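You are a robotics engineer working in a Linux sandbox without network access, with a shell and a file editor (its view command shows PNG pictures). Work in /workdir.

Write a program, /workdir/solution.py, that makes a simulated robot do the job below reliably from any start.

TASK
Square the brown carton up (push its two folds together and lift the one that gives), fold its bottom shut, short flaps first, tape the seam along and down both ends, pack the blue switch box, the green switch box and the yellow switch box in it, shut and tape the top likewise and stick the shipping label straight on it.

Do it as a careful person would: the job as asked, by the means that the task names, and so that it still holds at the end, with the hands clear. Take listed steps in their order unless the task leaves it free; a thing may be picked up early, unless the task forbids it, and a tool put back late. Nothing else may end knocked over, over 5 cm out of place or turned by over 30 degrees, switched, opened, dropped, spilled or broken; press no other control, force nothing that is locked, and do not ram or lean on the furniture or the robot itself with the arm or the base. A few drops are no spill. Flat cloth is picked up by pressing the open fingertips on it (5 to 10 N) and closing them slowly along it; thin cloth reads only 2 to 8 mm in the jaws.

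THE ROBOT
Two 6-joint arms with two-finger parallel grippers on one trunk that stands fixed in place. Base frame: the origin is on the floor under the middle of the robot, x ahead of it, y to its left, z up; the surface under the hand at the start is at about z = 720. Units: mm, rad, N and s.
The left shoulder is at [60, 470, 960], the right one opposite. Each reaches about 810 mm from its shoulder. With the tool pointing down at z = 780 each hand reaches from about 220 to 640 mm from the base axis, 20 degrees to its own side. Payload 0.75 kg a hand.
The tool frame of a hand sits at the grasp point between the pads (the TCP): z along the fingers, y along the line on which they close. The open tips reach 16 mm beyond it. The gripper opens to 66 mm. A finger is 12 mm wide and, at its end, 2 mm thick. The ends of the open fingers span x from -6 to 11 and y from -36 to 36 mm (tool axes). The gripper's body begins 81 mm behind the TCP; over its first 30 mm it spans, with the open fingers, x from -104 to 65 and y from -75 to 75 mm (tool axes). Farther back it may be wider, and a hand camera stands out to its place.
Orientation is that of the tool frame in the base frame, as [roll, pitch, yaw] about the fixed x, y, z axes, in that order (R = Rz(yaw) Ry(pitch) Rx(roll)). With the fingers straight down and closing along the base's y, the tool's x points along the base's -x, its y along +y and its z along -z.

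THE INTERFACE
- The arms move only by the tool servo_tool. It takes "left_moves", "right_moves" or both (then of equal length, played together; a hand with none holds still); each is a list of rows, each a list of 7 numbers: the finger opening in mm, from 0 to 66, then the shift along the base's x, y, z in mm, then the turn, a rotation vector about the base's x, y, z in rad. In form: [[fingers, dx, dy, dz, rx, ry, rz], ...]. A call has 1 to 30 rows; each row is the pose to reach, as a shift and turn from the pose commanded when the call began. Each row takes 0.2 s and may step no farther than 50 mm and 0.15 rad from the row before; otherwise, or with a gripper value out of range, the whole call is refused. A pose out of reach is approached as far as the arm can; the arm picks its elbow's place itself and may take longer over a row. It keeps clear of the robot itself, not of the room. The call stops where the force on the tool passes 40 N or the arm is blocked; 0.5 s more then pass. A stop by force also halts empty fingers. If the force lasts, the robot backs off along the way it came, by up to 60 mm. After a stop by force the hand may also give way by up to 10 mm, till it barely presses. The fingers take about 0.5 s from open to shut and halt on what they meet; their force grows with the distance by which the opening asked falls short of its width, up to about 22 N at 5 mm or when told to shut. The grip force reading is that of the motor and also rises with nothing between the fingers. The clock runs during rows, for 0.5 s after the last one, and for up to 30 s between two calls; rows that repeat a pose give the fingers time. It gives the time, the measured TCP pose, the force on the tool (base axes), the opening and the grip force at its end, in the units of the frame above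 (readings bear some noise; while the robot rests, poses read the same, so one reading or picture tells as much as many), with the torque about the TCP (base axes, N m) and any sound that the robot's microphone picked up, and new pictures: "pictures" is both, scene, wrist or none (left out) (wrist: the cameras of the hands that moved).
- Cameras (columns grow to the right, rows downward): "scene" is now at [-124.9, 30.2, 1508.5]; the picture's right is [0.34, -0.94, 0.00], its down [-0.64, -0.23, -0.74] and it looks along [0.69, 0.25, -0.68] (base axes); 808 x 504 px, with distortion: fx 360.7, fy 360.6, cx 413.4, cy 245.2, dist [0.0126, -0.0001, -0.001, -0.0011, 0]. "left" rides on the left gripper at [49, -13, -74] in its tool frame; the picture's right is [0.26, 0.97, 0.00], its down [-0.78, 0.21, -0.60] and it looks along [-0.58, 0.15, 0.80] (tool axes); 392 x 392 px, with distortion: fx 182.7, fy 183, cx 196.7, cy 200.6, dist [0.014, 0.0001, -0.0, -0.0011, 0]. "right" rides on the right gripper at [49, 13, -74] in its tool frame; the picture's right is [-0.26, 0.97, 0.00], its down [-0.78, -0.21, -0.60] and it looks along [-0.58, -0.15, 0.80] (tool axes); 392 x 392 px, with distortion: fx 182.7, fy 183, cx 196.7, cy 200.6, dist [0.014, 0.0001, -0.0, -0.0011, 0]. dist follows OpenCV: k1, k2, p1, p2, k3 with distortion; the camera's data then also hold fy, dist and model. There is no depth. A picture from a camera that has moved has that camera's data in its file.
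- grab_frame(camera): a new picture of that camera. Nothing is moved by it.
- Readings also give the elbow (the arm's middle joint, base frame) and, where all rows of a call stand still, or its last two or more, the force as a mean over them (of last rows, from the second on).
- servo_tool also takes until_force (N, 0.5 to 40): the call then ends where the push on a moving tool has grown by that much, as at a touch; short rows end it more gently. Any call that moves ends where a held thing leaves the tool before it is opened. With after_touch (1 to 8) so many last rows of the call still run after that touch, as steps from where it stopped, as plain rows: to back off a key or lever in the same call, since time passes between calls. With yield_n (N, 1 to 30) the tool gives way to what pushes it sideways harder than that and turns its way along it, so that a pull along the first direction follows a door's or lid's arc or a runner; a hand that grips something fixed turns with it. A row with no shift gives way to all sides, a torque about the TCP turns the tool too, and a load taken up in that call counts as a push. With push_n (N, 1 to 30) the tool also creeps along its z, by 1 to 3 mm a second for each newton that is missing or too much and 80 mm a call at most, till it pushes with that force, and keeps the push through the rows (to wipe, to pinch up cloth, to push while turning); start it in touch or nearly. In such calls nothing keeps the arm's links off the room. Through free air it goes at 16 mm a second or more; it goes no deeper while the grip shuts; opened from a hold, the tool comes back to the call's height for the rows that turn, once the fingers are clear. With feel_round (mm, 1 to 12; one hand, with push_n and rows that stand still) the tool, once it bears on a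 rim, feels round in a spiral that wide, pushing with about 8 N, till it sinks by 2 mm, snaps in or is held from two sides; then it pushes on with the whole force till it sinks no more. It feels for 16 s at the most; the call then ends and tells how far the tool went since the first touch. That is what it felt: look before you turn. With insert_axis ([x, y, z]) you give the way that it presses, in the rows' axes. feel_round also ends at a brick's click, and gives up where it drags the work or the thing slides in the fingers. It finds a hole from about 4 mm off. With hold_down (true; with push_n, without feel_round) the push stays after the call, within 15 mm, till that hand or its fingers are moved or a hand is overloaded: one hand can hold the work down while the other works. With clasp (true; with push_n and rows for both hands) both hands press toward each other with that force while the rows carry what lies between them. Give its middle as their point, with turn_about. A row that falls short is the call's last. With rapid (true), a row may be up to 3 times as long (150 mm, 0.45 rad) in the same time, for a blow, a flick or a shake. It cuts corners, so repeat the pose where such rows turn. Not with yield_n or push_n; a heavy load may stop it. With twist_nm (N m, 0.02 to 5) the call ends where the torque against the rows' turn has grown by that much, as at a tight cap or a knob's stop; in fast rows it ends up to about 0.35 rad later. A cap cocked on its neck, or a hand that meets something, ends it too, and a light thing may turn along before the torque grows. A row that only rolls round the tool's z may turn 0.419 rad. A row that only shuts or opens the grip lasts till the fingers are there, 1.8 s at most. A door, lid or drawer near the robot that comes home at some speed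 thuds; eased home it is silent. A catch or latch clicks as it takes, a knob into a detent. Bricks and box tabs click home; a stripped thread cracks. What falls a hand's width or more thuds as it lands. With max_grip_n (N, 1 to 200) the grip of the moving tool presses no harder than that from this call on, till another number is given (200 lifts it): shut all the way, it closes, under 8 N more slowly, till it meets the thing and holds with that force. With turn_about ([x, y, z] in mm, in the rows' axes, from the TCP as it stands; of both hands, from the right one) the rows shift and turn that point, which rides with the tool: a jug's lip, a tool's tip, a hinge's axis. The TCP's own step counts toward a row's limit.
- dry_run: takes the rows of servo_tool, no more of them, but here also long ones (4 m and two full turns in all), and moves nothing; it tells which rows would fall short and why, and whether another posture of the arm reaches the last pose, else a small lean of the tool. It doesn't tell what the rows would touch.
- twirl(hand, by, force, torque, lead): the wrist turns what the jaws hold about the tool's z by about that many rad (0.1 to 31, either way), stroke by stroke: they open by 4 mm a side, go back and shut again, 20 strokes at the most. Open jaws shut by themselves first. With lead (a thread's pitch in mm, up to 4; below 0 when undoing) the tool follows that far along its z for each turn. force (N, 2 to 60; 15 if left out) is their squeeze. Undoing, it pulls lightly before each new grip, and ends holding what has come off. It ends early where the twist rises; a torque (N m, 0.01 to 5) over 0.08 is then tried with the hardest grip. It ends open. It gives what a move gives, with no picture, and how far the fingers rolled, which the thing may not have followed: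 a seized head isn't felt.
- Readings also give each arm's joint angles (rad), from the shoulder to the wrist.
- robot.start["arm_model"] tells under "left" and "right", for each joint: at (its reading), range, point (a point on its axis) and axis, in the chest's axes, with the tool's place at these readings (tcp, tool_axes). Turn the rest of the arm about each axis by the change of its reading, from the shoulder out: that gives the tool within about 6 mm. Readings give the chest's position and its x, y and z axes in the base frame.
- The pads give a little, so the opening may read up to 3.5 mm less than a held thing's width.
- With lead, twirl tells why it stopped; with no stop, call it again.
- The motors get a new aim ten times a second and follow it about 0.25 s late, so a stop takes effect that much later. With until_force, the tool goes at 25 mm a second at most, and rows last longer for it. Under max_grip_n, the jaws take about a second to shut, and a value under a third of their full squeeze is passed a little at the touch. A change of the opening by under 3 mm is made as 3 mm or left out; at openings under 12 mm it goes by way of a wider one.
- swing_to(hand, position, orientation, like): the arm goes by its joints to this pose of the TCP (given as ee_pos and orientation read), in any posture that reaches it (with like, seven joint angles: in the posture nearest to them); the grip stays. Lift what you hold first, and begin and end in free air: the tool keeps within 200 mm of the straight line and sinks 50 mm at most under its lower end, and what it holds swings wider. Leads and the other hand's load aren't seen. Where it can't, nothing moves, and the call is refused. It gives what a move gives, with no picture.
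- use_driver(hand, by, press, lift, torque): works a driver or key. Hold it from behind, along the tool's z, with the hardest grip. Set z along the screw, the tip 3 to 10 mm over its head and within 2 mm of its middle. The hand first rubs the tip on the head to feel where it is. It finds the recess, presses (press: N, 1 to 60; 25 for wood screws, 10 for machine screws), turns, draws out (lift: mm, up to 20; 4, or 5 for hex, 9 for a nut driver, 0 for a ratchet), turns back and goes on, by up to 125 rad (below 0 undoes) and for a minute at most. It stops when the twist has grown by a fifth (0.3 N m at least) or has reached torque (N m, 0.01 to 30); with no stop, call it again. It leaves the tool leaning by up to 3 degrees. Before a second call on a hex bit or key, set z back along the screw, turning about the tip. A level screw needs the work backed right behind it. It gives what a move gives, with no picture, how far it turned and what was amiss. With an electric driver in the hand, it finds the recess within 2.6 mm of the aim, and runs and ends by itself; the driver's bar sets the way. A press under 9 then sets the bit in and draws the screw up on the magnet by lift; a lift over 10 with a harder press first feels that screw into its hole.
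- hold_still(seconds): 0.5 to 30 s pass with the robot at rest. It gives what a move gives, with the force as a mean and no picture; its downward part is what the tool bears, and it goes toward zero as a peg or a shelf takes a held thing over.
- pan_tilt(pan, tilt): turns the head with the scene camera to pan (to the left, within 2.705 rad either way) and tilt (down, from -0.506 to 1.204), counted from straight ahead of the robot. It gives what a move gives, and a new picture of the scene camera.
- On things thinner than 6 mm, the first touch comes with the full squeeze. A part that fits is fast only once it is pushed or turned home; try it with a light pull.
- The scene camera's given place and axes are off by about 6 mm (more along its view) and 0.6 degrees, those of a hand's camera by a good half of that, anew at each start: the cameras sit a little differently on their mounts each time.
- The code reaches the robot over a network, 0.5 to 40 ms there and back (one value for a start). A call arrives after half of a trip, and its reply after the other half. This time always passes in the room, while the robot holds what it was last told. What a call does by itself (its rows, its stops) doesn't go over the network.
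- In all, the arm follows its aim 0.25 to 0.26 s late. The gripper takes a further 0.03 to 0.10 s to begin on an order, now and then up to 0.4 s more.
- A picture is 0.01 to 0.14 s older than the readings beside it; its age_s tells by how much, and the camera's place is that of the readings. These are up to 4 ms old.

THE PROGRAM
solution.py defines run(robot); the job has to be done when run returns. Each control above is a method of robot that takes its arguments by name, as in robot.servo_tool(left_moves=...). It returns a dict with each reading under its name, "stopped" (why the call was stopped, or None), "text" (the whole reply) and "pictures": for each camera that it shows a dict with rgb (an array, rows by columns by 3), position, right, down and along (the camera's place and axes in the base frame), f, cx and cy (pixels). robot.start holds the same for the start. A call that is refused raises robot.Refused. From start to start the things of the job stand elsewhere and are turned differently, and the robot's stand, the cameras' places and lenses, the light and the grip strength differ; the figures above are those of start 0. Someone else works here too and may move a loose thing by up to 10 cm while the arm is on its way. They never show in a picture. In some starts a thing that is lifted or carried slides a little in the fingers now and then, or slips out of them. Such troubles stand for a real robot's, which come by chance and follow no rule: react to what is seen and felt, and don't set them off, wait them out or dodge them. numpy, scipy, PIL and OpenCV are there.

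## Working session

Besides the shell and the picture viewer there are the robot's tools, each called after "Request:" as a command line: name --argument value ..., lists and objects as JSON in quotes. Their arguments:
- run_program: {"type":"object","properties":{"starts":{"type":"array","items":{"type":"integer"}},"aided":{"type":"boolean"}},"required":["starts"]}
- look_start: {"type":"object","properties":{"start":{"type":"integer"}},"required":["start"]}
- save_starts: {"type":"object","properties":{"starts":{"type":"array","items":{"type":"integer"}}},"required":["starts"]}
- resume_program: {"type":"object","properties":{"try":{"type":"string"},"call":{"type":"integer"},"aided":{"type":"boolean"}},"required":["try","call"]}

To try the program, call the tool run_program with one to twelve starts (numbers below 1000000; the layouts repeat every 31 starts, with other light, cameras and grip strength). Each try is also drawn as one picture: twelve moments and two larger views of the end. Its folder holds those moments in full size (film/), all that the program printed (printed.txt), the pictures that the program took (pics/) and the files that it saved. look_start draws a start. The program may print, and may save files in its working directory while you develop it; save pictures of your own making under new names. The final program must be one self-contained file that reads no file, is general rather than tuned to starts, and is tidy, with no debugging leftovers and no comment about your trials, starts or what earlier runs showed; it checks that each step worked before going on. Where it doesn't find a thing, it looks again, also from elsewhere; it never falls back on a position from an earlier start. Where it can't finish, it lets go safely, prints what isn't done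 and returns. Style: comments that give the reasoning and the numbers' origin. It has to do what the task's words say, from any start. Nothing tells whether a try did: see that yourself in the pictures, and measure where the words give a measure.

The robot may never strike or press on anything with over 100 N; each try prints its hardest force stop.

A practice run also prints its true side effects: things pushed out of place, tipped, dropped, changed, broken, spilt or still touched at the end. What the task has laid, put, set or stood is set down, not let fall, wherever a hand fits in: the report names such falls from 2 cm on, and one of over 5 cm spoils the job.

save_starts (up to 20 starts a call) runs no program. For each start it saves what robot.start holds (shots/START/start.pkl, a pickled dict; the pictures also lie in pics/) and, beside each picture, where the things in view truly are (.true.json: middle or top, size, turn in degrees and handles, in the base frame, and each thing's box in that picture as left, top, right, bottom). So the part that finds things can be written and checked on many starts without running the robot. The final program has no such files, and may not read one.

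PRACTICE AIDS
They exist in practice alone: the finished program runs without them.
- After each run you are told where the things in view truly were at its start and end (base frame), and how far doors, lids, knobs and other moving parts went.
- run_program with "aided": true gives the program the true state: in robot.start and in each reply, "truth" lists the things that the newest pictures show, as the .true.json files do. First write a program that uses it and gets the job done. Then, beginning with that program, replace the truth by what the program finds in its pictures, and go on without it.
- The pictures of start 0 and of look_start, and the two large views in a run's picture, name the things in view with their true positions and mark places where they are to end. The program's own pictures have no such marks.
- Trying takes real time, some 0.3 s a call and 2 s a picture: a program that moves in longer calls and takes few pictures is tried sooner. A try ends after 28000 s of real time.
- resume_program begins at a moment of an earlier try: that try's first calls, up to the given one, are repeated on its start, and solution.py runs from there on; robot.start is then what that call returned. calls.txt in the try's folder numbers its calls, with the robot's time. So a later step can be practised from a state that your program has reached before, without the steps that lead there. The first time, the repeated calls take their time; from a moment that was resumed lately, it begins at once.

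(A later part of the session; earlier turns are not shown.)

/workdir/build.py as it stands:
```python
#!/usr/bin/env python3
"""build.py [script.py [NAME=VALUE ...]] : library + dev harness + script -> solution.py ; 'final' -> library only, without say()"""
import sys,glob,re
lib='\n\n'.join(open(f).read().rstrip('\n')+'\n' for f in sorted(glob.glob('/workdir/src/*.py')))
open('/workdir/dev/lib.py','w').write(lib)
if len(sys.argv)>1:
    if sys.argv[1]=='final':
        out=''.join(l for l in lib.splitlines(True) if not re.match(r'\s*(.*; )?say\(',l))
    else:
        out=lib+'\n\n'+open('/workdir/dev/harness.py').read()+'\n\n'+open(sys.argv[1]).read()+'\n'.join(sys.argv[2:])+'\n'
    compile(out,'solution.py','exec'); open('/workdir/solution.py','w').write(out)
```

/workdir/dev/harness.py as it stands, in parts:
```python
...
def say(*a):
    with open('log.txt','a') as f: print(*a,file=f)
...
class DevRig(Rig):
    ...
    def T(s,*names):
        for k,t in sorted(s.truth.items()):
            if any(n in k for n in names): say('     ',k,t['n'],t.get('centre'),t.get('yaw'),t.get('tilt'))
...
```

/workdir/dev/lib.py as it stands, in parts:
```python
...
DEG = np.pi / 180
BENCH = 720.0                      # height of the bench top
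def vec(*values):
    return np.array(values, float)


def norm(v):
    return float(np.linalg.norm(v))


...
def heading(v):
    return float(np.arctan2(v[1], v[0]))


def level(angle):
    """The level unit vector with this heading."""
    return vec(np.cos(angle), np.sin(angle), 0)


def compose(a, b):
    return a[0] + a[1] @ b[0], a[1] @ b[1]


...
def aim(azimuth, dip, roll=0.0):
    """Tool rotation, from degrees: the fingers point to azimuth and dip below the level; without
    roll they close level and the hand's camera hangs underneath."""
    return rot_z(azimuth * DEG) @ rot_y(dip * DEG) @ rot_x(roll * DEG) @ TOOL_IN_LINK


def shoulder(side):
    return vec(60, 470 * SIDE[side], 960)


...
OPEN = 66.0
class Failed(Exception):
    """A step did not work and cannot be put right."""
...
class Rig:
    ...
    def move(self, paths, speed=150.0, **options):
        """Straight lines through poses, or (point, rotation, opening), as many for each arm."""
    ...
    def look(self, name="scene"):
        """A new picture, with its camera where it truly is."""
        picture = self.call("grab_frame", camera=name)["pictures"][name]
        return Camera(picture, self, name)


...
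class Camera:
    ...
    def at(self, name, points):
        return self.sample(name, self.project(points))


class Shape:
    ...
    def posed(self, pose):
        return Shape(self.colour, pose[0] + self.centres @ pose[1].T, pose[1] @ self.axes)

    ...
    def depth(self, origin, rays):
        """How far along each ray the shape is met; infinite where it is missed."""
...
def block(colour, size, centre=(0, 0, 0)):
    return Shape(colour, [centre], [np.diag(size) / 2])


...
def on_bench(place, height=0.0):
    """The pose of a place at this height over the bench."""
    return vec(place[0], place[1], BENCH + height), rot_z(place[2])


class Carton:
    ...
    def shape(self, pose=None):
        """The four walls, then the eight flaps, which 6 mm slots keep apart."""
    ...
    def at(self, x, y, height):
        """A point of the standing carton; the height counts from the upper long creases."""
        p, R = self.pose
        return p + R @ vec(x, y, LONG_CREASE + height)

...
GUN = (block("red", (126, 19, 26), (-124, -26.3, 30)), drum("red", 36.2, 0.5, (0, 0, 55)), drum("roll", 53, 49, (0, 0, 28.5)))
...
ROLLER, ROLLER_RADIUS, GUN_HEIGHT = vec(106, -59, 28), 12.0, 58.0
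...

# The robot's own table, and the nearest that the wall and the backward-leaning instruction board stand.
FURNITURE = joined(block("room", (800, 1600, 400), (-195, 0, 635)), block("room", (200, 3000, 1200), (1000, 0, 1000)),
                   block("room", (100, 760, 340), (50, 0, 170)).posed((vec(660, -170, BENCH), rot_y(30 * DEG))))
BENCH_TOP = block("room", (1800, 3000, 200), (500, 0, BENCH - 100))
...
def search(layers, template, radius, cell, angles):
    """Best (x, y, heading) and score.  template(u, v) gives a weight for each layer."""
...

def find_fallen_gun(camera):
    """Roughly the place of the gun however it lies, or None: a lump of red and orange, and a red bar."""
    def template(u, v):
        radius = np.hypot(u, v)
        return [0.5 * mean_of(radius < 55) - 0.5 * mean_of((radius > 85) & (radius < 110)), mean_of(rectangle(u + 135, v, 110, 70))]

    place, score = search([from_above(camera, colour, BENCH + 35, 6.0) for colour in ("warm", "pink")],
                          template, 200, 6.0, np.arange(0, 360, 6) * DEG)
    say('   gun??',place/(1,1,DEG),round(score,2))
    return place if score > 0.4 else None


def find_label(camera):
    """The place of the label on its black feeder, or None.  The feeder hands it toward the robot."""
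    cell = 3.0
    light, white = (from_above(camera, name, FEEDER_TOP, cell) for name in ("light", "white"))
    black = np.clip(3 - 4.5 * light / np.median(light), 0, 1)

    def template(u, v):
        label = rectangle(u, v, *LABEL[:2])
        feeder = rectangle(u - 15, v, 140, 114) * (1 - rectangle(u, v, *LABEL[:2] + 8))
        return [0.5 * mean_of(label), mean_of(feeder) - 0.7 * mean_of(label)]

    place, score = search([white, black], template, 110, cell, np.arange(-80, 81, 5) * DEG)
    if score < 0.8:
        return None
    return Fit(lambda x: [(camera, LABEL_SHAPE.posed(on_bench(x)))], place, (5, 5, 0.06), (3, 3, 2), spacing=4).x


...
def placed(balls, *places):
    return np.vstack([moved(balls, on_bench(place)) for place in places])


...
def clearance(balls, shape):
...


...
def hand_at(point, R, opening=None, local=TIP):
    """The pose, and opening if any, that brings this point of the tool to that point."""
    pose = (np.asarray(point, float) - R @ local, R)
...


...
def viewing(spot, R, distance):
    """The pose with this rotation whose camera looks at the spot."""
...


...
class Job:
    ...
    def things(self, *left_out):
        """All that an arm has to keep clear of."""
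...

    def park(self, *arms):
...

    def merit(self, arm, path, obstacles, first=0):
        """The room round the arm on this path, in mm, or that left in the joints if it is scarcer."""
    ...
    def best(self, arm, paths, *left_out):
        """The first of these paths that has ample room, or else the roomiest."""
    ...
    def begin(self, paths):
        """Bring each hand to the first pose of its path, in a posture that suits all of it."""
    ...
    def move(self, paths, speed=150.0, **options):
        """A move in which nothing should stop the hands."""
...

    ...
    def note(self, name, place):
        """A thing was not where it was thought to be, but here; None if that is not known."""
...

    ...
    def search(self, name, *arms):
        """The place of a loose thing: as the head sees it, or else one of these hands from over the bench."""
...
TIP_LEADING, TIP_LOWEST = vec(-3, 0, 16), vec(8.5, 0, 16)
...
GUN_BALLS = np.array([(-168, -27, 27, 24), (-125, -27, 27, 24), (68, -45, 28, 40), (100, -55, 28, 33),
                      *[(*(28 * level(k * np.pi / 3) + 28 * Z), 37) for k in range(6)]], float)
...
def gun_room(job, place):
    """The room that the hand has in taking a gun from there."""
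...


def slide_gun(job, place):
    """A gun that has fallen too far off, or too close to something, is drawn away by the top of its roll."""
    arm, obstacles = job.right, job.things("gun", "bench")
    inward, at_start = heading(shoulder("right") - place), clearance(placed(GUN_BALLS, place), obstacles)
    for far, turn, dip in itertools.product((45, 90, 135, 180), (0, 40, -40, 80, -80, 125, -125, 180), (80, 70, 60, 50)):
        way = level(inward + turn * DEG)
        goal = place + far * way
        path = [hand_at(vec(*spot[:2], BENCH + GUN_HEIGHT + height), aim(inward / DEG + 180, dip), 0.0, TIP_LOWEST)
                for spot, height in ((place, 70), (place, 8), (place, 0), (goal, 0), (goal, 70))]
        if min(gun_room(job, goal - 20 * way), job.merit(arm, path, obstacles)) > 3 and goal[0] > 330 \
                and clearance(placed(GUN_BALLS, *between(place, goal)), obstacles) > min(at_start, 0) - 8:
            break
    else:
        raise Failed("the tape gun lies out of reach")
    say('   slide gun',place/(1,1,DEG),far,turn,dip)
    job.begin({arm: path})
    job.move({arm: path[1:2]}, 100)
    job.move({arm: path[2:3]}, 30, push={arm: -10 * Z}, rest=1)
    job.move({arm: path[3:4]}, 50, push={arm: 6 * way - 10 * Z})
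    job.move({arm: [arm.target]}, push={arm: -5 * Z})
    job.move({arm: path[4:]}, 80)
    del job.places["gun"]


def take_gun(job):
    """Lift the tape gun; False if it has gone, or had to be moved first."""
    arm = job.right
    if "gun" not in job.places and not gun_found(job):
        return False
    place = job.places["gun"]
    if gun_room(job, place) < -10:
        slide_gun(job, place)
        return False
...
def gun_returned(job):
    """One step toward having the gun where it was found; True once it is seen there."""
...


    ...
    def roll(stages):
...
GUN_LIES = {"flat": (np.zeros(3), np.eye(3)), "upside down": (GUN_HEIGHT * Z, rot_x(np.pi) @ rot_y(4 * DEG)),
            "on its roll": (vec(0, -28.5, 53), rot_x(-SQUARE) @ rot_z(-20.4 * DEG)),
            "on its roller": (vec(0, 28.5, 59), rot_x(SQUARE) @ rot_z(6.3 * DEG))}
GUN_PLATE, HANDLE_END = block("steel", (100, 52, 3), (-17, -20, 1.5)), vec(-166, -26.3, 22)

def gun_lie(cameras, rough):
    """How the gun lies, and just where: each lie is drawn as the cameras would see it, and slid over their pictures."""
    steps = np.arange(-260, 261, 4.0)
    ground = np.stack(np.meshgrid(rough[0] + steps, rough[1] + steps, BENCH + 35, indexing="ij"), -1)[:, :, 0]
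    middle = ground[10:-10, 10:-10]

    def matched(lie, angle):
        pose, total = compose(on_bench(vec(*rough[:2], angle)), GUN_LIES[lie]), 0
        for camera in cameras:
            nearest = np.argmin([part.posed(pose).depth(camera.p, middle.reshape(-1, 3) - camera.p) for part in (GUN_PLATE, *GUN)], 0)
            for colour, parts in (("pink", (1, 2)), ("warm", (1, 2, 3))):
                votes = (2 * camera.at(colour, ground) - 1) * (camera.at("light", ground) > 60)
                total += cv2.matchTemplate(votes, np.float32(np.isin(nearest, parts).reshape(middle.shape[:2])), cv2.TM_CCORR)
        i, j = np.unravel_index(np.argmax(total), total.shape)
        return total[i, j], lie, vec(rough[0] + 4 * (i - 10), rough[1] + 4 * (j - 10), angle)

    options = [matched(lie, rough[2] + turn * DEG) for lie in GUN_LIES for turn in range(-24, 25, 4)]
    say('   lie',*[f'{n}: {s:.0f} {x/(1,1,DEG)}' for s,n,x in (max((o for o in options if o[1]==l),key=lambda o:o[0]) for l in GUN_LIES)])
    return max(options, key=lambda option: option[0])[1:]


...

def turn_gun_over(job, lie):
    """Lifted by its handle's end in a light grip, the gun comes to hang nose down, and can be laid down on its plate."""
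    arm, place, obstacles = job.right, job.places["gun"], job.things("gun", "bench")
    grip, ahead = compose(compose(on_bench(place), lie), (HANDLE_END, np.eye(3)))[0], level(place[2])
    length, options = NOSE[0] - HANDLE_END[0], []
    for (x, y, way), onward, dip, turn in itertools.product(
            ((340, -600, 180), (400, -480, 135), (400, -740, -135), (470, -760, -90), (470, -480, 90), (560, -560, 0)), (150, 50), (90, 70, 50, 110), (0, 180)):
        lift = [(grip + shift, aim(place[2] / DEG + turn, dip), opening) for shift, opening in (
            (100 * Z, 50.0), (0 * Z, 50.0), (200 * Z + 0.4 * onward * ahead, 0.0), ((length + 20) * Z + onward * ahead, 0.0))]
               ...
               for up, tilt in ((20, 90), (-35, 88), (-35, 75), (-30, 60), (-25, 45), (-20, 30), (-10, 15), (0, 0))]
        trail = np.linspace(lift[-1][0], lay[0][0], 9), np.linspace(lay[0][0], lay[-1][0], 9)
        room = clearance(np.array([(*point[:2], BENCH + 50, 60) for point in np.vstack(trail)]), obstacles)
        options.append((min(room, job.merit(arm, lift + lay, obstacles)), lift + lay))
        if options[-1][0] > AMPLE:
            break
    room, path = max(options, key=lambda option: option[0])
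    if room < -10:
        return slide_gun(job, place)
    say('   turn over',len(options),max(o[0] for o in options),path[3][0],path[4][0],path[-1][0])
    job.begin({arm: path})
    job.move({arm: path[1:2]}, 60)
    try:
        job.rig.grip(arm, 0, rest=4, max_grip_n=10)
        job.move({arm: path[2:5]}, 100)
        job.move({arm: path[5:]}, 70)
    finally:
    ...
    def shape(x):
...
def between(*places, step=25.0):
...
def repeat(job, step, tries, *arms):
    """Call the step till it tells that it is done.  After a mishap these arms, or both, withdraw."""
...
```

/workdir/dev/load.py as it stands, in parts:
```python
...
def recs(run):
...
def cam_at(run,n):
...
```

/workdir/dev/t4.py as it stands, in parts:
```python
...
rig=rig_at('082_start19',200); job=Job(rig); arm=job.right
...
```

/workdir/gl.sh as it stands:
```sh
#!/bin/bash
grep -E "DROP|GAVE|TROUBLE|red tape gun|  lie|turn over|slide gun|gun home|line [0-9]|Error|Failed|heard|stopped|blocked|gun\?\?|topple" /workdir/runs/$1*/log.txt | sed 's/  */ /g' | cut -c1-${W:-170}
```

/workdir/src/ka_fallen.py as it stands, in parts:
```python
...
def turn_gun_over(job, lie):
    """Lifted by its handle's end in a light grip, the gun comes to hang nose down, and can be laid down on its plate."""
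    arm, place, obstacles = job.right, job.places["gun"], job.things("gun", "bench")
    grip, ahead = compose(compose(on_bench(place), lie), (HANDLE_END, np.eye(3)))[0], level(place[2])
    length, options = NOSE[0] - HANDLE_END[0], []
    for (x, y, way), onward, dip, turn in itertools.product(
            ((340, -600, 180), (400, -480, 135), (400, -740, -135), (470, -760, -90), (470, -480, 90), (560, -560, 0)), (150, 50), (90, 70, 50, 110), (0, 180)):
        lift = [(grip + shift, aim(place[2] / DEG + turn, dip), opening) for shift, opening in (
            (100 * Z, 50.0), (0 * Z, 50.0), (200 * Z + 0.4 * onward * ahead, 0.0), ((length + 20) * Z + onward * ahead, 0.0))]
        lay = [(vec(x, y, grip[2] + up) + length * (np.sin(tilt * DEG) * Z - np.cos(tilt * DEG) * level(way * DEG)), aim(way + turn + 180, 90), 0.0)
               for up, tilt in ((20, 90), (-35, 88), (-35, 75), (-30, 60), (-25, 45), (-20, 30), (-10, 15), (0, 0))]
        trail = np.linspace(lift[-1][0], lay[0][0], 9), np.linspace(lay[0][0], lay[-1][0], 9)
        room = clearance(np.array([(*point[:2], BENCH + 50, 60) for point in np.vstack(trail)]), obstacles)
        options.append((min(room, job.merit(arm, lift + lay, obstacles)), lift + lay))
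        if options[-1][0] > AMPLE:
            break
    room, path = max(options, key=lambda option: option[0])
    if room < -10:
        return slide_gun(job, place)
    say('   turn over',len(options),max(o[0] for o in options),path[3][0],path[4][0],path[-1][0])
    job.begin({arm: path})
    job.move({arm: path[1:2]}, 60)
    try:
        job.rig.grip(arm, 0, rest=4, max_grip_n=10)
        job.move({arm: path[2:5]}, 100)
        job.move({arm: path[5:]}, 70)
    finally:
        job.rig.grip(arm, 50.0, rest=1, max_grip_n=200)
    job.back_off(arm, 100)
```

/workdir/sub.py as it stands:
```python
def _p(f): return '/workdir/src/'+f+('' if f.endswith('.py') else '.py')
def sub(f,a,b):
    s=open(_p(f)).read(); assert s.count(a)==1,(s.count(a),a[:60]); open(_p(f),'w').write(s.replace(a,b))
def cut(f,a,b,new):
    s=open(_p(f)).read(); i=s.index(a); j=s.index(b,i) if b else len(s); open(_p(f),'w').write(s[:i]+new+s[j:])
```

View /workdir/v/a.png

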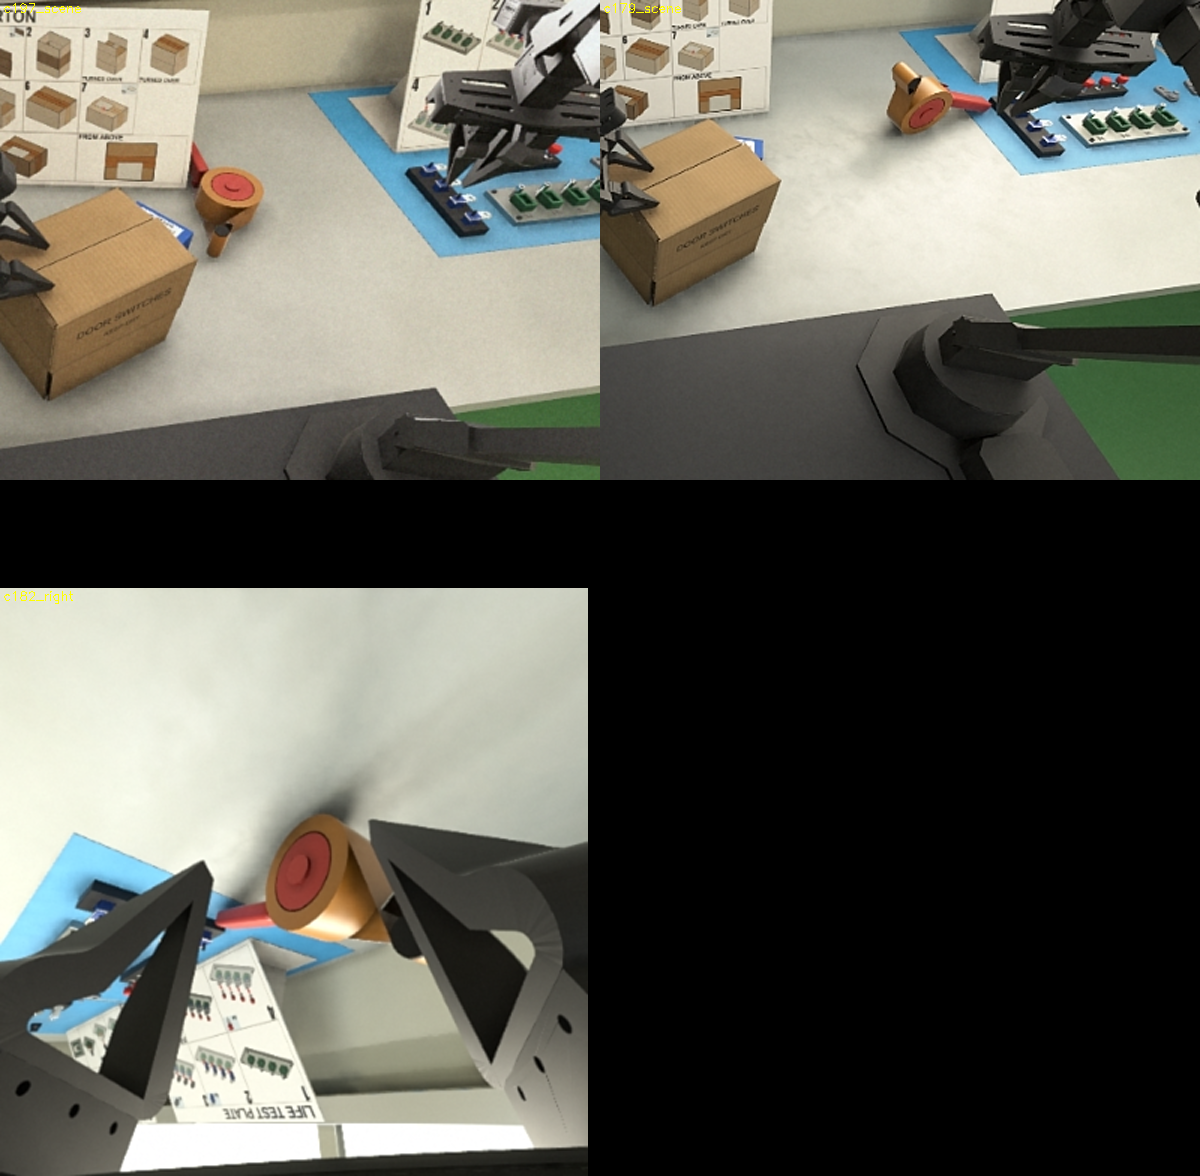

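```bash
cd /workdir; grep -n "def between" -A5 src/*.py | cut -c1-200; grep -n "def viewing" -A6 src/*.py | cut -c1-200; cat > e1.py <<'EOF'
from sub import *
cut('e_find.py','def find_fallen_gun(camera):','def find_label(camera):','')
cut('k_tape.py','def slide_gun(job, place):','def take_gun(job):','')
sub('k_tape.py','        slide_gun(job, place)\n','        slide_gun(job, GUN_HEIGHT)\n')
sub('d_things.py','''# The robot's own table, and the nearest that the wall and the backward-leaning instruction board stand.
''','''# The robot's own table, and the nearest that the wall, the next workplace's things and the
# backward-leaning instruction board stand.
''')
sub('d_things.py','''                   block("room", (100, 760, 340)''','''                   block("room", (500, 400, 45), (730, -1120, BENCH + 22)),
                   block("room", (100, 760, 340)''')
cut('ka_fallen.py','def gun_lie(','def turn_gun_over','''def match_gun(cameras, spot, within, angles, cell):
    """Each lie is drawn as the cameras would see it at this spot, and slid over their pictures.  The
    best match: the square millimetres that it explains, its lie and its place."""
    rim = int(within / cell)
    steps = np.arange(-rim - 220 // cell, rim + 220 // cell + 1) * cell
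    ground = np.stack(np.meshgrid(spot[0] + steps, spot[1] + steps, BENCH + 35, indexing="ij"), -1)[:, :, 0]
    middle, options = ground[rim:-rim, rim:-rim], []
    votes = [[(2 * camera.at(colour, ground) - 1) * (camera.at("light", ground) > 60) for colour in ("pink", "warm")] for camera in cameras]
    for lie, angle in itertools.product(GUN_LIES, angles):
        pose, total = compose(on_bench(vec(*spot[:2], angle)), GUN_LIES[lie]), 0
        for camera, layers in zip(cameras, votes):
            nearest = np.argmin([part.posed(pose).depth(camera.p, middle.reshape(-1, 3) - camera.p) for part in (GUN_PLATE, *GUN)], 0)
            for layer, parts, weight in zip(layers, ((1, 2), (1, 2, 3)), (1.0, 0.5)):
                total += weight * cv2.matchTemplate(layer, np.float32(np.isin(nearest, parts).reshape(middle.shape[:2])), cv2.TM_CCORR)
        i, j = np.unravel_index(np.argmax(total), total.shape)
        options.append((total[i, j] * cell ** 2, lie, vec(spot[0] + cell * (i - rim), spot[1] + cell * (j - rim), angle)))
    say('   lie',*[f'{n}: {s:.0f} {x/(1,1,DEG)}' for s,n,x in (max((o for o in options if o[1]==l),key=lambda o:o[0]) for l in GUN_LIES) if s>3000])
    return max(options, key=lambda option: option[0])


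def find_fallen_gun(camera):
    """Roughly the place of the gun however it lies, or None."""
    area, _, place = max((match_gun([camera], spot, 160, np.arange(0, 360, 12) * DEG, 8) for spot in itertools.product((340, 650), (-800, -490, -180))),
                         key=lambda option: option[0])
    return place if area > 3500 else None


def gun_found(job):
    """Look for the gun, and closely at how it lies.  True if it lies flat; else it is brought to lie so."""
    arm = job.right
    place = job.places["gun"] = job.search("fallen gun", arm)
    head, spot = job.rig.look(), on_bench(place)[0] - 50 * level(place[2])
    try:
        job.begin({arm: job.best(arm, [[(*viewing(spot, aim(heading(spot - shoulder("right")) / DEG, dip), 350), OPEN)] for dip in (110, 90, 70)])})
        _, lie, place = match_gun([head, job.rig.look("right")], place, 40, place[2] + np.arange(-20, 21, 4) * DEG, 4)
        job.places["gun"] = place
        if lie != "flat":
            (turn_gun_over if lie == "upside down" else topple_gun)(job, GUN_LIES[lie])
    finally:
        job.note("gun", None)
    job.note("gun", place if lie == "flat" else None)
    return lie == "flat"


def slide_gun(job, top):
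    """A gun that has fallen too far off, or too close to something, is drawn away by the top of its roll."""
    arm, place, obstacles, options = job.right, job.places["gun"], job.things("gun", "bench"), []
    inward, at_start = heading(shoulder("right") - place), min(clearance(placed(GUN_BALLS, place), obstacles), 0)
    for far, turn in itertools.product((45, 90, 135, 180), (0, 40, -40, 80, -80, 125, -125, 180)):
        way = level(inward + turn * DEG)
        goal = place + far * way
        path = job.best(arm, [[hand_at(vec(*spot[:2], BENCH + top + height), aim(inward / DEG + 180, dip), 0.0, TIP_LOWEST)
                               for spot, height in ((place, 70), (place, 8), (place, 0), (goal, 0), (goal, 70))]
                              for dip in (70, 55, 40, 28)], "gun", "bench")
        room = min(job.merit(arm, path, obstacles), clearance(placed(GUN_BALLS, *between(place, goal)), obstacles) - at_start + 12, goal[0] - 330, 3)
        # Best of all, the gun can then be taken; failing that, it has at least come nearer.
        options.append((room + (30 if gun_room(job, goal - 20 * way) > 3 else 0.1 * far * np.cos(turn * DEG)), room, way, path))
        if options[-1][0] >= 33:
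            break
    _, room, way, path = max(options, key=lambda option: option[0])
    say('   slide gun',place/(1,1,DEG),_,room,path[3][0]-path[2][0],path[0][1][:,2])
    if room < -40:                         # the board seldom stands as near as it is reckoned to
        raise Failed("the tape gun lies out of reach")
    job.begin({arm: path})
    del job.places["gun"]
    job.move({arm: path[1:2]}, 100)
    job.move({arm: path[2:3]}, 30, push={arm: -10 * Z}, rest=1)
    job.move({arm: path[3:4]}, 50, push={arm: 6 * way - 10 * Z})
    job.move({arm: [arm.target]}, push={arm: -5 * Z})
    job.move({arm: path[4:]}, 80)


def topple_gun(job, lie):
    """Push a gun that stands on an edge over onto its plate, by the top of its roll."""
    arm, place = job.right, job.places["gun"]
    way, top = -compose(on_bench(place), lie)[1][:, 2], on_bench(place, lie[0][2] + 32)[0]
    if norm((top + 100 * way - shoulder("right"))[:2]) > 640:      # it would fall out of reach
        return slide_gun(job, lie[0][2] + 53)
    path = job.best(arm, [[hand_at(top + along * way + up * Z, aim(heading(top - shoulder("right")) / DEG + skew, dip), 0.0)
                           for along, up in ((-60, 110), (-60, 0), (22, 0), (22, 110))]
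                          for dip in (90, 70, 50) for skew in (0, 30, -30)], "gun")
    job.begin({arm: path})
    job.move({arm: path[1:]}, 60)


''')
sub('ka_fallen.py','return slide_gun(job, place)','return slide_gun(job, GUN_HEIGHT)')
EOF
python3 e1.py; rm e1.py; python3 build.py; cd dev; cat > u2.py <<'EOF'
from load import *
import lib,time
lib.say=print
for run,a,b in (('099_start122',197,None),('099_start127',179,182),('096',171,174),('094_start104',341,344),('098',347,None),('098',487,None),('095_start110',112,149)):
    R=recs(run)
    if b is None: b=next(n for n in sorted(R) if n>a and R[n]['what']=='grab_frame' and 'right' in R[n]['cams'])
    print('==',run,a,b,list(R[a]['cams']),list(R[b]['cams']))
    cams=[cam_at(run,a),cam_at(run,b)]
    t=time.time(); p=find_fallen_gun(cams[0]); print(time.time()-t,p)
    if p is not None: match_gun(cams,p,40,p[2] + np.arange(-20, 21, 4) * DEG, 4)
EOF
python3 u2.py | grep -v "lie$" | cut -c1-200
```

```text
src/o_room.py:25:def between(*places, step=25.0):
src/o_room.py-26-    return np.vstack([np.linspace(a, b, 2 + int(apart(a, b) / step)) for a, b in zip(places, places[1:])])
src/o_room.py-27-
src/o_room.py-28-
src/o_room.py-29-def plan_room(job):
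src/o_room.py-30-    """The places through which to slide the carton (none, if it lies well); the boxes that have to go,
src/g_survey.py:16:def viewing(spot, R, distance):
src/g_survey.py-17-    """The pose with this rotation whose camera looks at the spot."""
src/g_survey.py-18-    return spot - R @ (CAMERA_AT + distance * CAMERA_ALONG), R
src/g_survey.py-19-
src/g_survey.py-20-
src/g_survey.py-21-def find_parts(camera):
src/g_survey.py-22-    places = {colour: find_box(camera, colour) for colour in BOXES}
== 099_start122 197 200 ['scene'] ['right']
   lie on its roll: 3103 [ 468. -330.  180.]
   lie upside down: 3454 [ 396. -164.  228.] on its roll: 3566 [ 380. -164.  216.]
   lie flat: 11400 [ 642. -538.  180.] upside down: 3968 [ 778. -458.   60.] on its roll: 4878 [ 602. -514.  180.] on its roller: 6680 [ 610. -522.  180.]
   lie upside down: 4197 [ 490. -244.  168.] on its roll: 3680 [ 490. -292.  180.] on its roller: 4102 [ 490. -244.  132.]
7.059643745422363 [ 642.  -538.     3.1]
   lie flat: 24722 [ 646. -538.  180.] upside down: 7788 [ 646. -538.  196.] on its roll: 9036 [ 614. -506.  176.] on its roller: 12822 [ 622. -522.  180.]
== 099_start127 179 182 ['scene'] ['right']
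   lie flat: 8826 [ 658. -784.   84.] upside down: 6886 [ 722. -792.   84.] on its roll: 14635 [ 658. -768.   96.] on its roller: 8126 [ 634. -768.  108.]
6.379606485366821 [ 658.  -768.     1.7]
   lie flat: 16850 [ 662. -788.   80.] upside down: 12959 [ 698. -780.   92.] on its roll: 32076 [ 646. -768.  100.] on its roller: 16346 [ 634. -768.  108.]
== 096 171 174 ['scene'] ['right']
   lie flat: 3265 [ 436. -586.  168.] upside down: 7635 [ 444. -602.  192.] on its roll: 5153 [ 452. -562.  168.]
   lie upside down: 3511 [ 500. -196.  168.] on its roller: 3031 [ 500. -220.  168.]
   lie upside down: 3099 [ 514. -330.  192.]
   lie upside down: 4733 [ 514. -196.  168.] on its roll: 4350 [ 522. -308.  204.] on its roller: 4640 [ 522. -188.  156.]
6.29466700553894 [ 444.  -602.     3.4]
   lie upside down: 13446 [ 448. -598.  188.] on its roll: 4970 [ 448. -578.  172.]
== 094_start104 341 344 ['scene'] ['right']
   lie flat: 6739 [ 500. -680.   84.] upside down: 3468 [ 500. -696.  108.] on its roll: 7108 [ 500. -680.   96.] on its roller: 7569 [ 500. -688.   96.]
   lie flat: 3917 [ 492. -650.   96.] on its roll: 6332 [ 500. -650.  108.] on its roller: 5174 [ 500. -650.  108.]
   lie upside down: 3008 [468. -76. 168.]
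   lie flat: 7819 [ 514. -688.   84.] upside down: 7694 [ 570. -704.   84.] on its roll: 15096 [ 514. -680.   96.] on its roller: 8285 [ 514. -688.   96.]
   lie flat: 3680 [ 490. -650.   96.] upside down: 3230 [ 554. -650.   96.] on its roll: 6738 [ 498. -650.  108.] on its roller: 4970 [ 498. -650.  108.]
   lie upside down: 4628 [586. -60. 168.] on its roll: 4833 [ 602. -180.  204.] on its roller: 4746 [602. -52. 156.]
7.086472272872925 [ 514.  -680.     1.7]
   lie flat: 9491 [ 510. -676.   84.] upside down: 8327 [ 554. -688.   88.] on its roll: 23573 [ 526. -688.   88.] on its roller: 15450 [ 518. -688.   92.]
== 098 347 352 ['scene'] ['right']
   lie upside down: 4412 [ 332. -648.   96.]
   lie upside down: 4112 [ 332. -642.   96.]
   lie upside down: 3511 [ 500. -196.  168.] on its roller: 3127 [ 500. -228.  168.]
   lie upside down: 3285 [ 506. -330.  192.]
   lie upside down: 4730 [ 514. -196.  168.] on its roll: 4352 [ 506. -284.  192.] on its roller: 4638 [ 522. -188.  156.]
6.2562525272369385 [ 514.  -196.     2.9]
   lie upside down: 4176 [ 514. -192.  164.] on its roll: 3669 [ 502. -236.  176.] on its roller: 4193 [ 534. -184.  148.]
== 098 487 492 ['scene'] ['right']
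   lie upside down: 3513 [ 500. -196.  168.] on its roller: 3128 [ 500. -228.  168.]
   lie on its roll: 4782 [ 522. -672.  144.] on its roller: 3300 [ 522. -680.  144.]
   lie upside down: 3288 [ 506. -330.  192.]
   lie upside down: 4733 [ 514. -196.  168.] on its roll: 4320 [ 506. -284.  192.] on its roller: 4606 [ 522. -188.  156.]
6.406583547592163 [ 522.  -672.     2.5]
   lie upside down: 4637 [ 522. -688.  156.] on its roll: 13093 [ 526. -672.  140.] on its roller: 12127 [ 522. -668.  140.]
== 095_start110 112 149 ['scene'] ['right']
   lie flat: 15302 [ 436. -514.   12.] upside down: 6863 [ 444. -538.   24.] on its roll: 11361 [ 444. -538.   12.] on its roller: 8153 [ 428. -514.   24.]
   lie upside down: 3658 [ 492. -236.  156.] on its roller: 3265 [ 500. -204.  132.]
   lie flat: 3032 [ 490. -530.    0.] upside down: 5758 [ 514. -410.   84.] on its roll: 4961 [ 490. -338.  180.] on its roller: 5704 [ 490. -402.   84.]
   lie upside down: 4703 [ 506. -276.  168.] on its roll: 4183 [ 490. -332.  180.] on its roller: 4773 [ 546. -228.  132.]
6.234502077102661 [ 436.  -514.     0.2]
   lie flat: 28571 [ 440. -522.    8.] upside down: 8829 [ 440. -526.   28.] on its roll: 15310 [ 440. -538.   12.] on its roller: 12332 [ 440. -530.   16.]
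```

```bash
cd /workdir; cat > e1.py <<'EOF'
from sub import *
cut('ka_fallen.py','        pose, total = compose(','        i, j = np.unravel','''        pose, scores = compose(on_bench(vec(*spot[:2], angle)), GUN_LIES[lie]), []
        for camera, layers in zip(cameras, votes):
            nearest = np.argmin([part.posed(pose).depth(camera.p, middle.reshape(-1, 3) - camera.p) for part in (GUN_PLATE, *GUN)], 0)
            scores.append([cv2.matchTemplate(layer, np.float32(np.isin(nearest, parts).reshape(middle.shape[:2])), cv2.TM_CCORR)
                           for layer, parts in zip(layers, ((1, 2), (1, 2, 3)))])
        red, warm = np.sum(scores, 0)
        total = red + np.minimum(0.5 * warm, 2 * red)      # the carton is as warm, but has no red
''')
sub('ka_fallen.py','area > 3500','area > 2500')
sub('ka_fallen.py','if s>3000','if s>1500')
EOF
python3 e1.py; rm e1.py; python3 build.py; cd dev; python3 u2.py | grep -v "lie$" | cut -c1-200; cd ..; python3 mont.py v/a.png 2 1.2 runs/098_start104/c347_scene.png:408,100,808,420 runs/098_start104/c487_scene.png:408,100,808,420
```

```text
== 099_start122 197 200 ['scene'] ['right']
   lie flat: 11400 [ 642. -538.  180.] upside down: 3968 [ 778. -458.   60.] on its roll: 3905 [ 554. -474.  144.] on its roller: 4338 [ 626. -554.  192.]
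7.9954915046691895 [ 642.  -538.     3.1]
   lie flat: 24722 [ 646. -538.  180.] upside down: 5207 [ 626. -518.  188.] on its roll: 4909 [ 602. -502.  176.] on its roller: 11769 [ 634. -538.  188.]
== 099_start127 179 182 ['scene'] ['right']
   lie flat: 8616 [ 658. -784.   84.] upside down: 6886 [ 722. -792.   84.] on its roll: 14635 [ 658. -768.   96.] on its roller: 6849 [ 666. -776.   96.]
7.377115249633789 [ 658.  -768.     1.7]
   lie flat: 16669 [ 654. -788.   84.] upside down: 12959 [ 698. -780.   92.] on its roll: 32076 [ 646. -768.  100.] on its roller: 14016 [ 654. -772.  100.]
== 096 171 174 ['scene'] ['right']
   lie upside down: 1640 [ 444. -640.  204.]
   lie flat: 2043 [ 444. -586.  168.] upside down: 7635 [ 444. -602.  192.] on its roll: 5153 [ 452. -562.  168.] on its roller: 2481 [ 444. -578.  168.]
6.322100877761841 [ 444.  -602.     3.4]
   lie upside down: 13446 [ 448. -598.  188.] on its roll: 4970 [ 448. -578.  172.] on its roller: 1584 [ 452. -598.  176.]
== 094_start104 341 344 ['scene'] ['right']
   lie flat: 6739 [ 500. -680.   84.] upside down: 3468 [ 500. -696.  108.] on its roll: 4792 [ 500. -664.   96.] on its roller: 5280 [ 500. -696.   96.]
   lie flat: 3917 [ 492. -650.   96.] on its roll: 5682 [ 500. -650.  108.] on its roller: 3747 [ 492. -634.  108.]
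   lie flat: 7819 [ 514. -688.   84.] upside down: 7694 [ 570. -704.   84.] on its roll: 15096 [ 514. -680.   96.] on its roller: 7722 [ 522. -688.   96.]
   lie flat: 3680 [ 490. -650.   96.] upside down: 3230 [ 554. -650.   96.] on its roll: 6731 [ 498. -650.  108.] on its roller: 4503 [ 530. -650.   96.]
7.765249490737915 [ 514.  -680.     1.7]
   lie flat: 8591 [ 502. -668.   88.] upside down: 8327 [ 554. -688.   88.] on its roll: 23573 [ 526. -688.   88.] on its roller: 15450 [ 518. -688.   92.]
== 098 347 352 ['scene'] ['right']
   lie upside down: 4412 [ 332. -648.   96.]
   lie upside down: 4112 [ 332. -642.   96.]
6.326458930969238 [ 332.  -648.     1.7]
   lie upside down: 7269 [ 336. -648.   96.]
== 098 487 492 ['scene'] ['right']
   lie upside down: 1644 [ 530. -696.  156.] on its roll: 2676 [ 514. -672.  144.]
6.801223993301392 [ 514.  -672.     2.5]
   lie upside down: 4701 [ 522. -688.  156.] on its roll: 10458 [ 522. -676.  144.] on its roller: 9537 [ 530. -664.  136.]
== 095_start110 112 149 ['scene'] ['right']
   lie flat: 15302 [ 436. -514.   12.] upside down: 6863 [ 444. -538.   24.] on its roll: 11361 [ 444. -538.   12.] on its roller: 8153 [ 428. -514.   24.]
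   lie upside down: 5451 [ 514. -418.   84.] on its roll: 2691 [ 490. -530.   12.] on its roller: 5704 [ 490. -402.   84.]
6.5876898765563965 [ 436.  -514.     0.2]
   lie flat: 28571 [ 440. -522.    8.] upside down: 8829 [ 440. -526.   28.] on its roll: 15310 [ 440. -538.   12.] on its roller: 12332 [ 440. -530.   16.]
```

View /workdir/v/a.png

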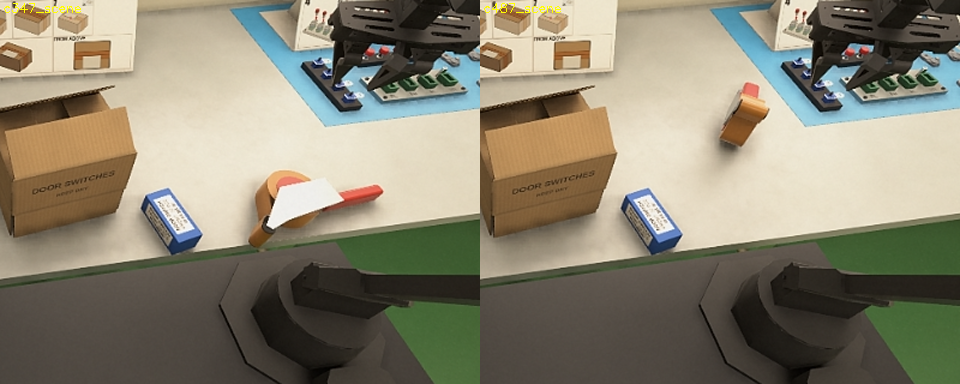

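```bash
cd /workdir; cat > e1.py <<'EOF'
from sub import *
sub('ka_fallen.py','area > 2500','area > 1800')
sub('ka_fallen.py','((340, -600, 180), (400, -480, 135)','((370, -600, 180), (400, -480, 135)')
EOF
python3 e1.py; rm e1.py; cat > dev/retape.py <<'EOF'
def main(rig,job):
    try:
        repeat(job, lambda _: take_gun(job), 8, job.right)
        repeat(job, lambda _: gun_returned(job), 10)
    except Failed as e: say('GAVE UP',e)
    job.park(); rig.look(); rig.T('tape gun')
EOF
python3 build.py dev/retape.py
```

```text
(no output)
```

Request:
resume_program --try "099_start122" --call 194 --aided true

```text
start 122: the program ran to its end; ended at 476 s after 61 calls; force stops 0; side effects: none; picture: runs/100_start122/film.png
truly, at the start (base frame, mm): blue switch box middle [383.0, 28.0, 743.0], turned -2.0 degrees; brown carton inside top [334.0, -202.0, 803.0], turned -1.0 degrees; green switch box middle [392.0, 104.0, 743.0], turned 0.0 degrees; yellow switch box middle [375.0, 195.0, 743.0], turned 1.0 degrees; shipping label middle [562.0, 115.0, 795.0], turned -118.0 degrees; brown carton left top flap middle [307.0, -69.0, 728.0], turned to 0.0 degrees (shut 90.0, open 0.0); brown carton front top flap middle [337.0, -66.0, 722.0], turned to 0.0 degrees (shut 90.0, open 0.0); brown carton left wall middle [305.0, -157.0, 728.0], turned to 2.0 degrees (shut 90.0, open 0.0); label feeder middle [585.0, 103.0, 757.0], turned -118.0 degrees; brown carton back top flap middle [497.0, -70.0, 731.0], turned to 0.0 degrees (shut 90.0, open 0.0); brown carton left bottom flap middle [303.0, -244.0, 728.0], turned to 0.0 degrees (shut 90.0, open 0.0); brown carton front bottom flap middle [333.0, -249.0, 722.0], turned to 0.0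 degrees (shut 90.0, open 0.0); brown carton back wall middle [495.0, -161.0, 731.0], turned to 178.0 degrees (shut 90.0, open 0.0); brown carton back bottom flap middle [493.0, -252.0, 731.0], turned to 0.0 degrees (shut 90.0, open 0.0)
truly, at the end (base frame, mm): brown carton middle [355.0, -220.0, 851.0], turned -76.0 degrees; blue switch box middle [575.0, -383.0, 743.0], turned 39.0 degrees; green switch box middle [392.0, 104.0, 743.0], turned 0.0 degrees; yellow switch box middle [375.0, 195.0, 743.0], turned 1.0 degrees; shipping label middle [562.0, 115.0, 795.0], turned -118.0 degrees; brown carton right bottom flap middle [451.0, -270.0, 900.0], turned to 87.3 degrees (shut 90.0, open 0.0); brown carton right wall middle [461.0, -310.0, 851.0], turned to 90.0 degrees (shut 90.0, open 0.0); red tape gun middle [452.0, -580.0, 749.0], turned -10.0 degrees; brown carton front bottom flap middle [386.0, -213.0, 927.0], turned to 52.3 degrees (shut 90.0, open 0.0); brown carton right top flap middle [461.0, -310.0, 764.0], turned to 0.0 degrees (shut 90.0, open 0.0); brown carton back bottom flap middle [483.0, -189.0, 927.0], turned to 52.3 degrees (shut 90.0, open 0.0)
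truly, parts that move: brown carton left top flap turns from 90 (shut) to 0 (open) degrees: 0 at the start, 0 to 0.4 on the way, 0.3 at the end; brown carton front top flap turns from 90 (shut) to 0 (open) degrees: 0 at the start, 0 to 2.9 on the way, 0.3 at the end; brown carton left wall turns from 90 (shut) to 0 (open) degrees: 2 at the start, 2 to 135 on the way, 91.3 at the end; brown carton back top flap turns from 90 (shut) to 0 (open) degrees: 0 at the start, 0 to 4.9 on the way, 1.4 at the end; brown carton left bottom flap turns from 90 (shut) to 0 (open) degrees: 0 at the start, 0 to 102.9 on the way, 87.3 at the end; brown carton front bottom flap turns from 90 (shut) to 0 (open) degrees: 0 at the start, -1.7 to 90.3 on the way, 52.3 at the end; brown carton back wall turns from 90 (shut) to 0 (open) degrees: 178 at the start, 45 to 178 on the way, 90 at the end; brown carton back bottom flap turns from 90 (shut) to 0 (open) degrees: 0 at the start, -23.7 to 90.3 on the way, 52.3 at the end
```

Request:
resume_program --try "099_start127" --call 176 --aided true

```text
start 127: the program ran to its end; ended at 620 s after 72 calls; force stops 0; side effects: none; picture: runs/101_start127/film.png
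truly, at the start (base frame, mm): brown carton middle [378.0, -200.0, 722.0], turned -90.0 degrees; blue switch box middle [373.0, -35.0, 743.0], turned 2.0 degrees; brown carton inside top [333.0, -200.0, 803.0], turned -90.0 degrees; green switch box middle [379.0, 51.0, 743.0], turned -1.0 degrees; yellow switch box middle [345.0, 143.0, 743.0], turned 27.0 degrees; shipping label middle [533.0, 50.0, 795.0], turned -90.0 degrees; brown carton left wall middle [378.0, -170.0, 728.0], turned to 2.0 degrees (shut 90.0, open 0.0); brown carton left bottom flap middle [291.0, -170.0, 728.0], turned to 0.0 degrees (shut 90.0, open 0.0); brown carton front bottom flap middle [287.0, -200.0, 722.0], turned to 0.0 degrees (shut 90.0, open 0.0); brown carton left top flap middle [466.0, -170.0, 728.0], turned to 0.0 degrees (shut 90.0, open 0.0); brown carton front top flap middle [469.0, -200.0, 722.0], turned to 0.0 degrees (shut 90.0, open 0.0); brown carton back wall middle [378.0, -360.0, 731.0], turned to 178.0 degrees (shut 90.0, open 0.0); brown carton back bottom flap middle [287.0, -360.0, 731.0], turned to 0.0 degrees (shut 90.0, open 0.0); brown carton back top flap middle [469.0, -360.0, 731.0], turned to 0.0 degrees (shut 90.0, open 0.0); label feeder middle [559.0, 50.0, 757.0], turned -90.0 degrees; red tape gun middle [412.0, -588.0, 749.0], turned 6.0 degrees
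truly, at the end (base frame, mm): brown carton middle [358.0, -220.0, 851.0], turned -77.0 degrees; blue switch box middle [590.0, -363.0, 743.0], turned 71.0 degrees; green switch box middle [379.0, 51.0, 743.0], turned -1.0 degrees; yellow switch box middle [345.0, 143.0, 743.0], turned 27.0 degrees; shipping label middle [533.0, 50.0, 795.0], turned -90.0 degrees; brown carton right bottom flap middle [454.0, -271.0, 900.0], turned to 87.4 degrees (shut 90.0, open 0.0); brown carton right wall middle [463.0, -310.0, 851.0], turned to 90.0 degrees (shut 90.0, open 0.0); brown carton front bottom flap middle [390.0, -212.0, 927.0], turned to 52.4 degrees (shut 90.0, open 0.0); red tape gun middle [477.0, -723.0, 747.0], turned 121.0 degrees; brown carton right top flap middle [463.0, -310.0, 764.0], turned to -0.0 degrees (shut 90.0, open 0.0); brown carton back bottom flap middle [487.0, -190.0, 927.0], turned to 52.2 degrees (shut 90.0, open 0.0)
truly, parts that move: brown carton left wall turns from 90 (shut) to 0 (open) degrees: 2 at the start, 2 to 135 on the way, 91.2 at the end; brown carton left bottom flap turns from 90 (shut) to 0 (open) degrees: 0 at the start, 0 to 104.2 on the way, 89.3 at the end; brown carton front bottom flap turns from 90 (shut) to 0 (open) degrees: 0 at the start, -2.2 to 90.3 on the way, 52.4 at the end; brown carton left top flap turns from 90 (shut) to 0 (open) degrees: 0 at the start, 0 to 0 on the way, 0 at the end; brown carton front top flap turns from 90 (shut) to 0 (open) degrees: 0 at the start, -1.3 to 3.6 on the way, 0.5 at the end; brown carton back wall turns from 90 (shut) to 0 (open) degrees: 178 at the start, 45 to 178 on the way, 88.8 at the end; brown carton back bottom flap turns from 90 (shut) to 0 (open) degrees: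 0 at the start, -23.2 to 90.3 on the way, 52.2 at the end; brown carton back top flap turns from 90 (shut) to 0 (open) degrees: 0 at the start, 0 to 5.4 on the way, 0.5 at the end
```

```bash
cd /workdir; ./gl.sh 100 | grep -v "lie $" | cut -c1-150; echo; ./gl.sh 101 | grep -v "lie $"| cut -c1-150
```

```text
 lie
 lie
 lie
 lie
 lie flat: 11492 [ 642. -538. 180.] upside down: 3968 [ 794. -474. 48.] on its roll: 3938 [ 554. -474. 144.] on its roller: 4393 [ 626. -554. 192.]
 lie
 lie flat: 24853 [ 646. -538. 180.] upside down: 4856 [ 626. -514. 188.] on its roll: 4897 [ 614. -502. 176.] on its roller: 10439 [ 630. -546. 192.]
 slide gun [ 646. -538. 180.] 32.75074963215803 2.7507496321580334 [-150.3 -99. 0. ] [ 0.3 -0. -0.9]
 lie flat: 17029 [ 500. -640. 180.] upside down: 6256 [ 500. -648. 204.] on its roll: 2083 [ 492. -640. 192.] on its roller: 9856 [ 500. -648. 192.]
 lie flat: 16484 [ 492. -634. 180.] upside down: 8324 [ 484. -618. 192.] on its roll: 8029 [ 484. -602. 180.] on its roller: 10034 [ 492. -642. 192.]
 lie
 lie flat: 17089 [ 498. -640. 180.] upside down: 7504 [ 506. -648. 204.] on its roll: 2956 [ 506. -640. 192.] on its roller: 7417 [ 490. -648. 192.]
 lie flat: 16515 [ 490. -634. 180.] upside down: 9213 [ 506. -626. 192.] on its roll: 6158 [ 490. -610. 180.] on its roller: 8532 [ 490. -642. 192.]
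 lie
 lie flat: 31969 [ 498. -636. 180.] upside down: 12923 [ 498. -632. 196.] on its roll: 12481 [ 486. -612. 180.] on its roller: 16212 [ 490. -628. 184.
 !222 stopped in row 8 (right hand): the held thing left the tool; the commanded pose is now the measured one
 TROUBLE the right hand has lost what it held
 lie upside down: 3864 [ 500. -640. 216.]
 lie flat: 10010 [ 500. -586. 180.] upside down: 6115 [ 500. -578. 192.] on its roll: 6603 [ 500. -538. 168.] on its roller: 6388 [ 500. -602. 192.]
 lie
 lie upside down: 4190 [ 522. -640. 216.]
 lie flat: 16808 [ 522. -594. 180.] upside down: 8787 [ 530. -578. 192.] on its roll: 5520 [ 522. -562. 180.] on its roller: 8353 [ 522. -602. 192.]
 lie
 lie flat: 31608 [ 526. -594. 180.] upside down: 11932 [ 526. -586. 196.] on its roll: 12117 [ 514. -566. 180.] on its roller: 15615 [ 522. -590. 188.
 gun home [-0.8 11.3] 8.879091879131625
 red tape gun 255 [452.0, -580.0, 749.0] -10.0 0

 lie
 lie
 lie
 lie flat: 8624 [ 658. -784. 84.] upside down: 6885 [ 722. -784. 84.] on its roll: 14585 [ 658. -768. 96.] on its roller: 6858 [ 666. -776. 96.]
 lie
 lie
 lie flat: 12995 [ 646. -780. 88.] upside down: 9750 [ 678. -780. 100.] on its roll: 25738 [ 646. -768. 100.] on its roller: 14532 [ 642. -772. 104.]
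 slide gun [ 646. -768. 100.] 33 3 [-160.4 81.6 0. ] [ 0.5 -0.3 -0.8]
 lie upside down: 1523 [ 468. -960. 252.] on its roll: 1912 [ 460. -952. 240.]
 lie
 lie
 lie upside down: 4656 [ 578. -752. 84.]
 lie
 lie
 lie upside down: 9048 [ 590. -748. 76.]
 slide gun [ 590. -748. 76.] 33 3 [-119.6 62.7 0. ] [ 0.3 -0.2 -0.9]
 lie
 lie
 lie
 lie
 lie
 lie
 lie
 lie
 lie
 lie
 lie
 lie
 lie
 lie
 lie
 lie
 lie
 lie
 TROUBLE the fallen gun is not to be found
 lie
 lie
 lie
 lie
 lie
 lie
 lie
 lie
 lie
 lie
 lie
 lie
 lie
 lie
 lie
 lie
 lie
 lie
 TROUBLE the fallen gun is not to be found
 lie
 lie
 lie
 lie
 lie
 lie
 lie
 lie
 lie
 lie
 lie
 lie
 lie
 lie
 lie
 lie
 lie
 lie
 TROUBLE the fallen gun is not to be found
 lie
 lie
 lie
 lie
 lie
 lie
 lie
 lie
 lie
 lie
 lie
 lie
 lie
 lie
 lie
 lie
 lie
 lie
 TROUBLE the fallen gun is not to be found
 lie
 lie
 lie
 lie
 lie
 lie
 lie
 lie
 lie
 lie
 lie
 lie
 lie
 lie
 lie
 lie
 lie
 lie
 TROUBLE the fallen gun is not to be found
 lie
 lie
 lie
 lie
 lie
 lie
 lie
 lie
 lie
 lie
 lie
 lie
 lie
 lie
 lie
 lie
 lie
 lie
 TROUBLE the fallen gun is not to be found
GAVE UP the fallen gun is not to be found
 red tape gun 248 [477.0, -723.0, 747.0] 121.0 176
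```

```bash
cd /workdir; sed -i 's/| sed/| grep -v "lie *$" | sed/' gl.sh; ls runs/101_start127/c2[01]*png | tr '\n' ' ' | sed 's#runs/101_start127/##g'; f=($(ls runs/101_start127/c2[01]*png)); python3 mont.py v/a.png 3 1.1 runs/101_start127/c248_scene.png:408,100,808,420 $(ls runs/101_start127/c2[34]*right.png | tail -2 | sed 's/$/:0,0,392,392/')
```

```text
c204_scene.png c206_right.png c209_right.png c211_scene.png c213_right.png c216_right.png c218_scene.png 
```

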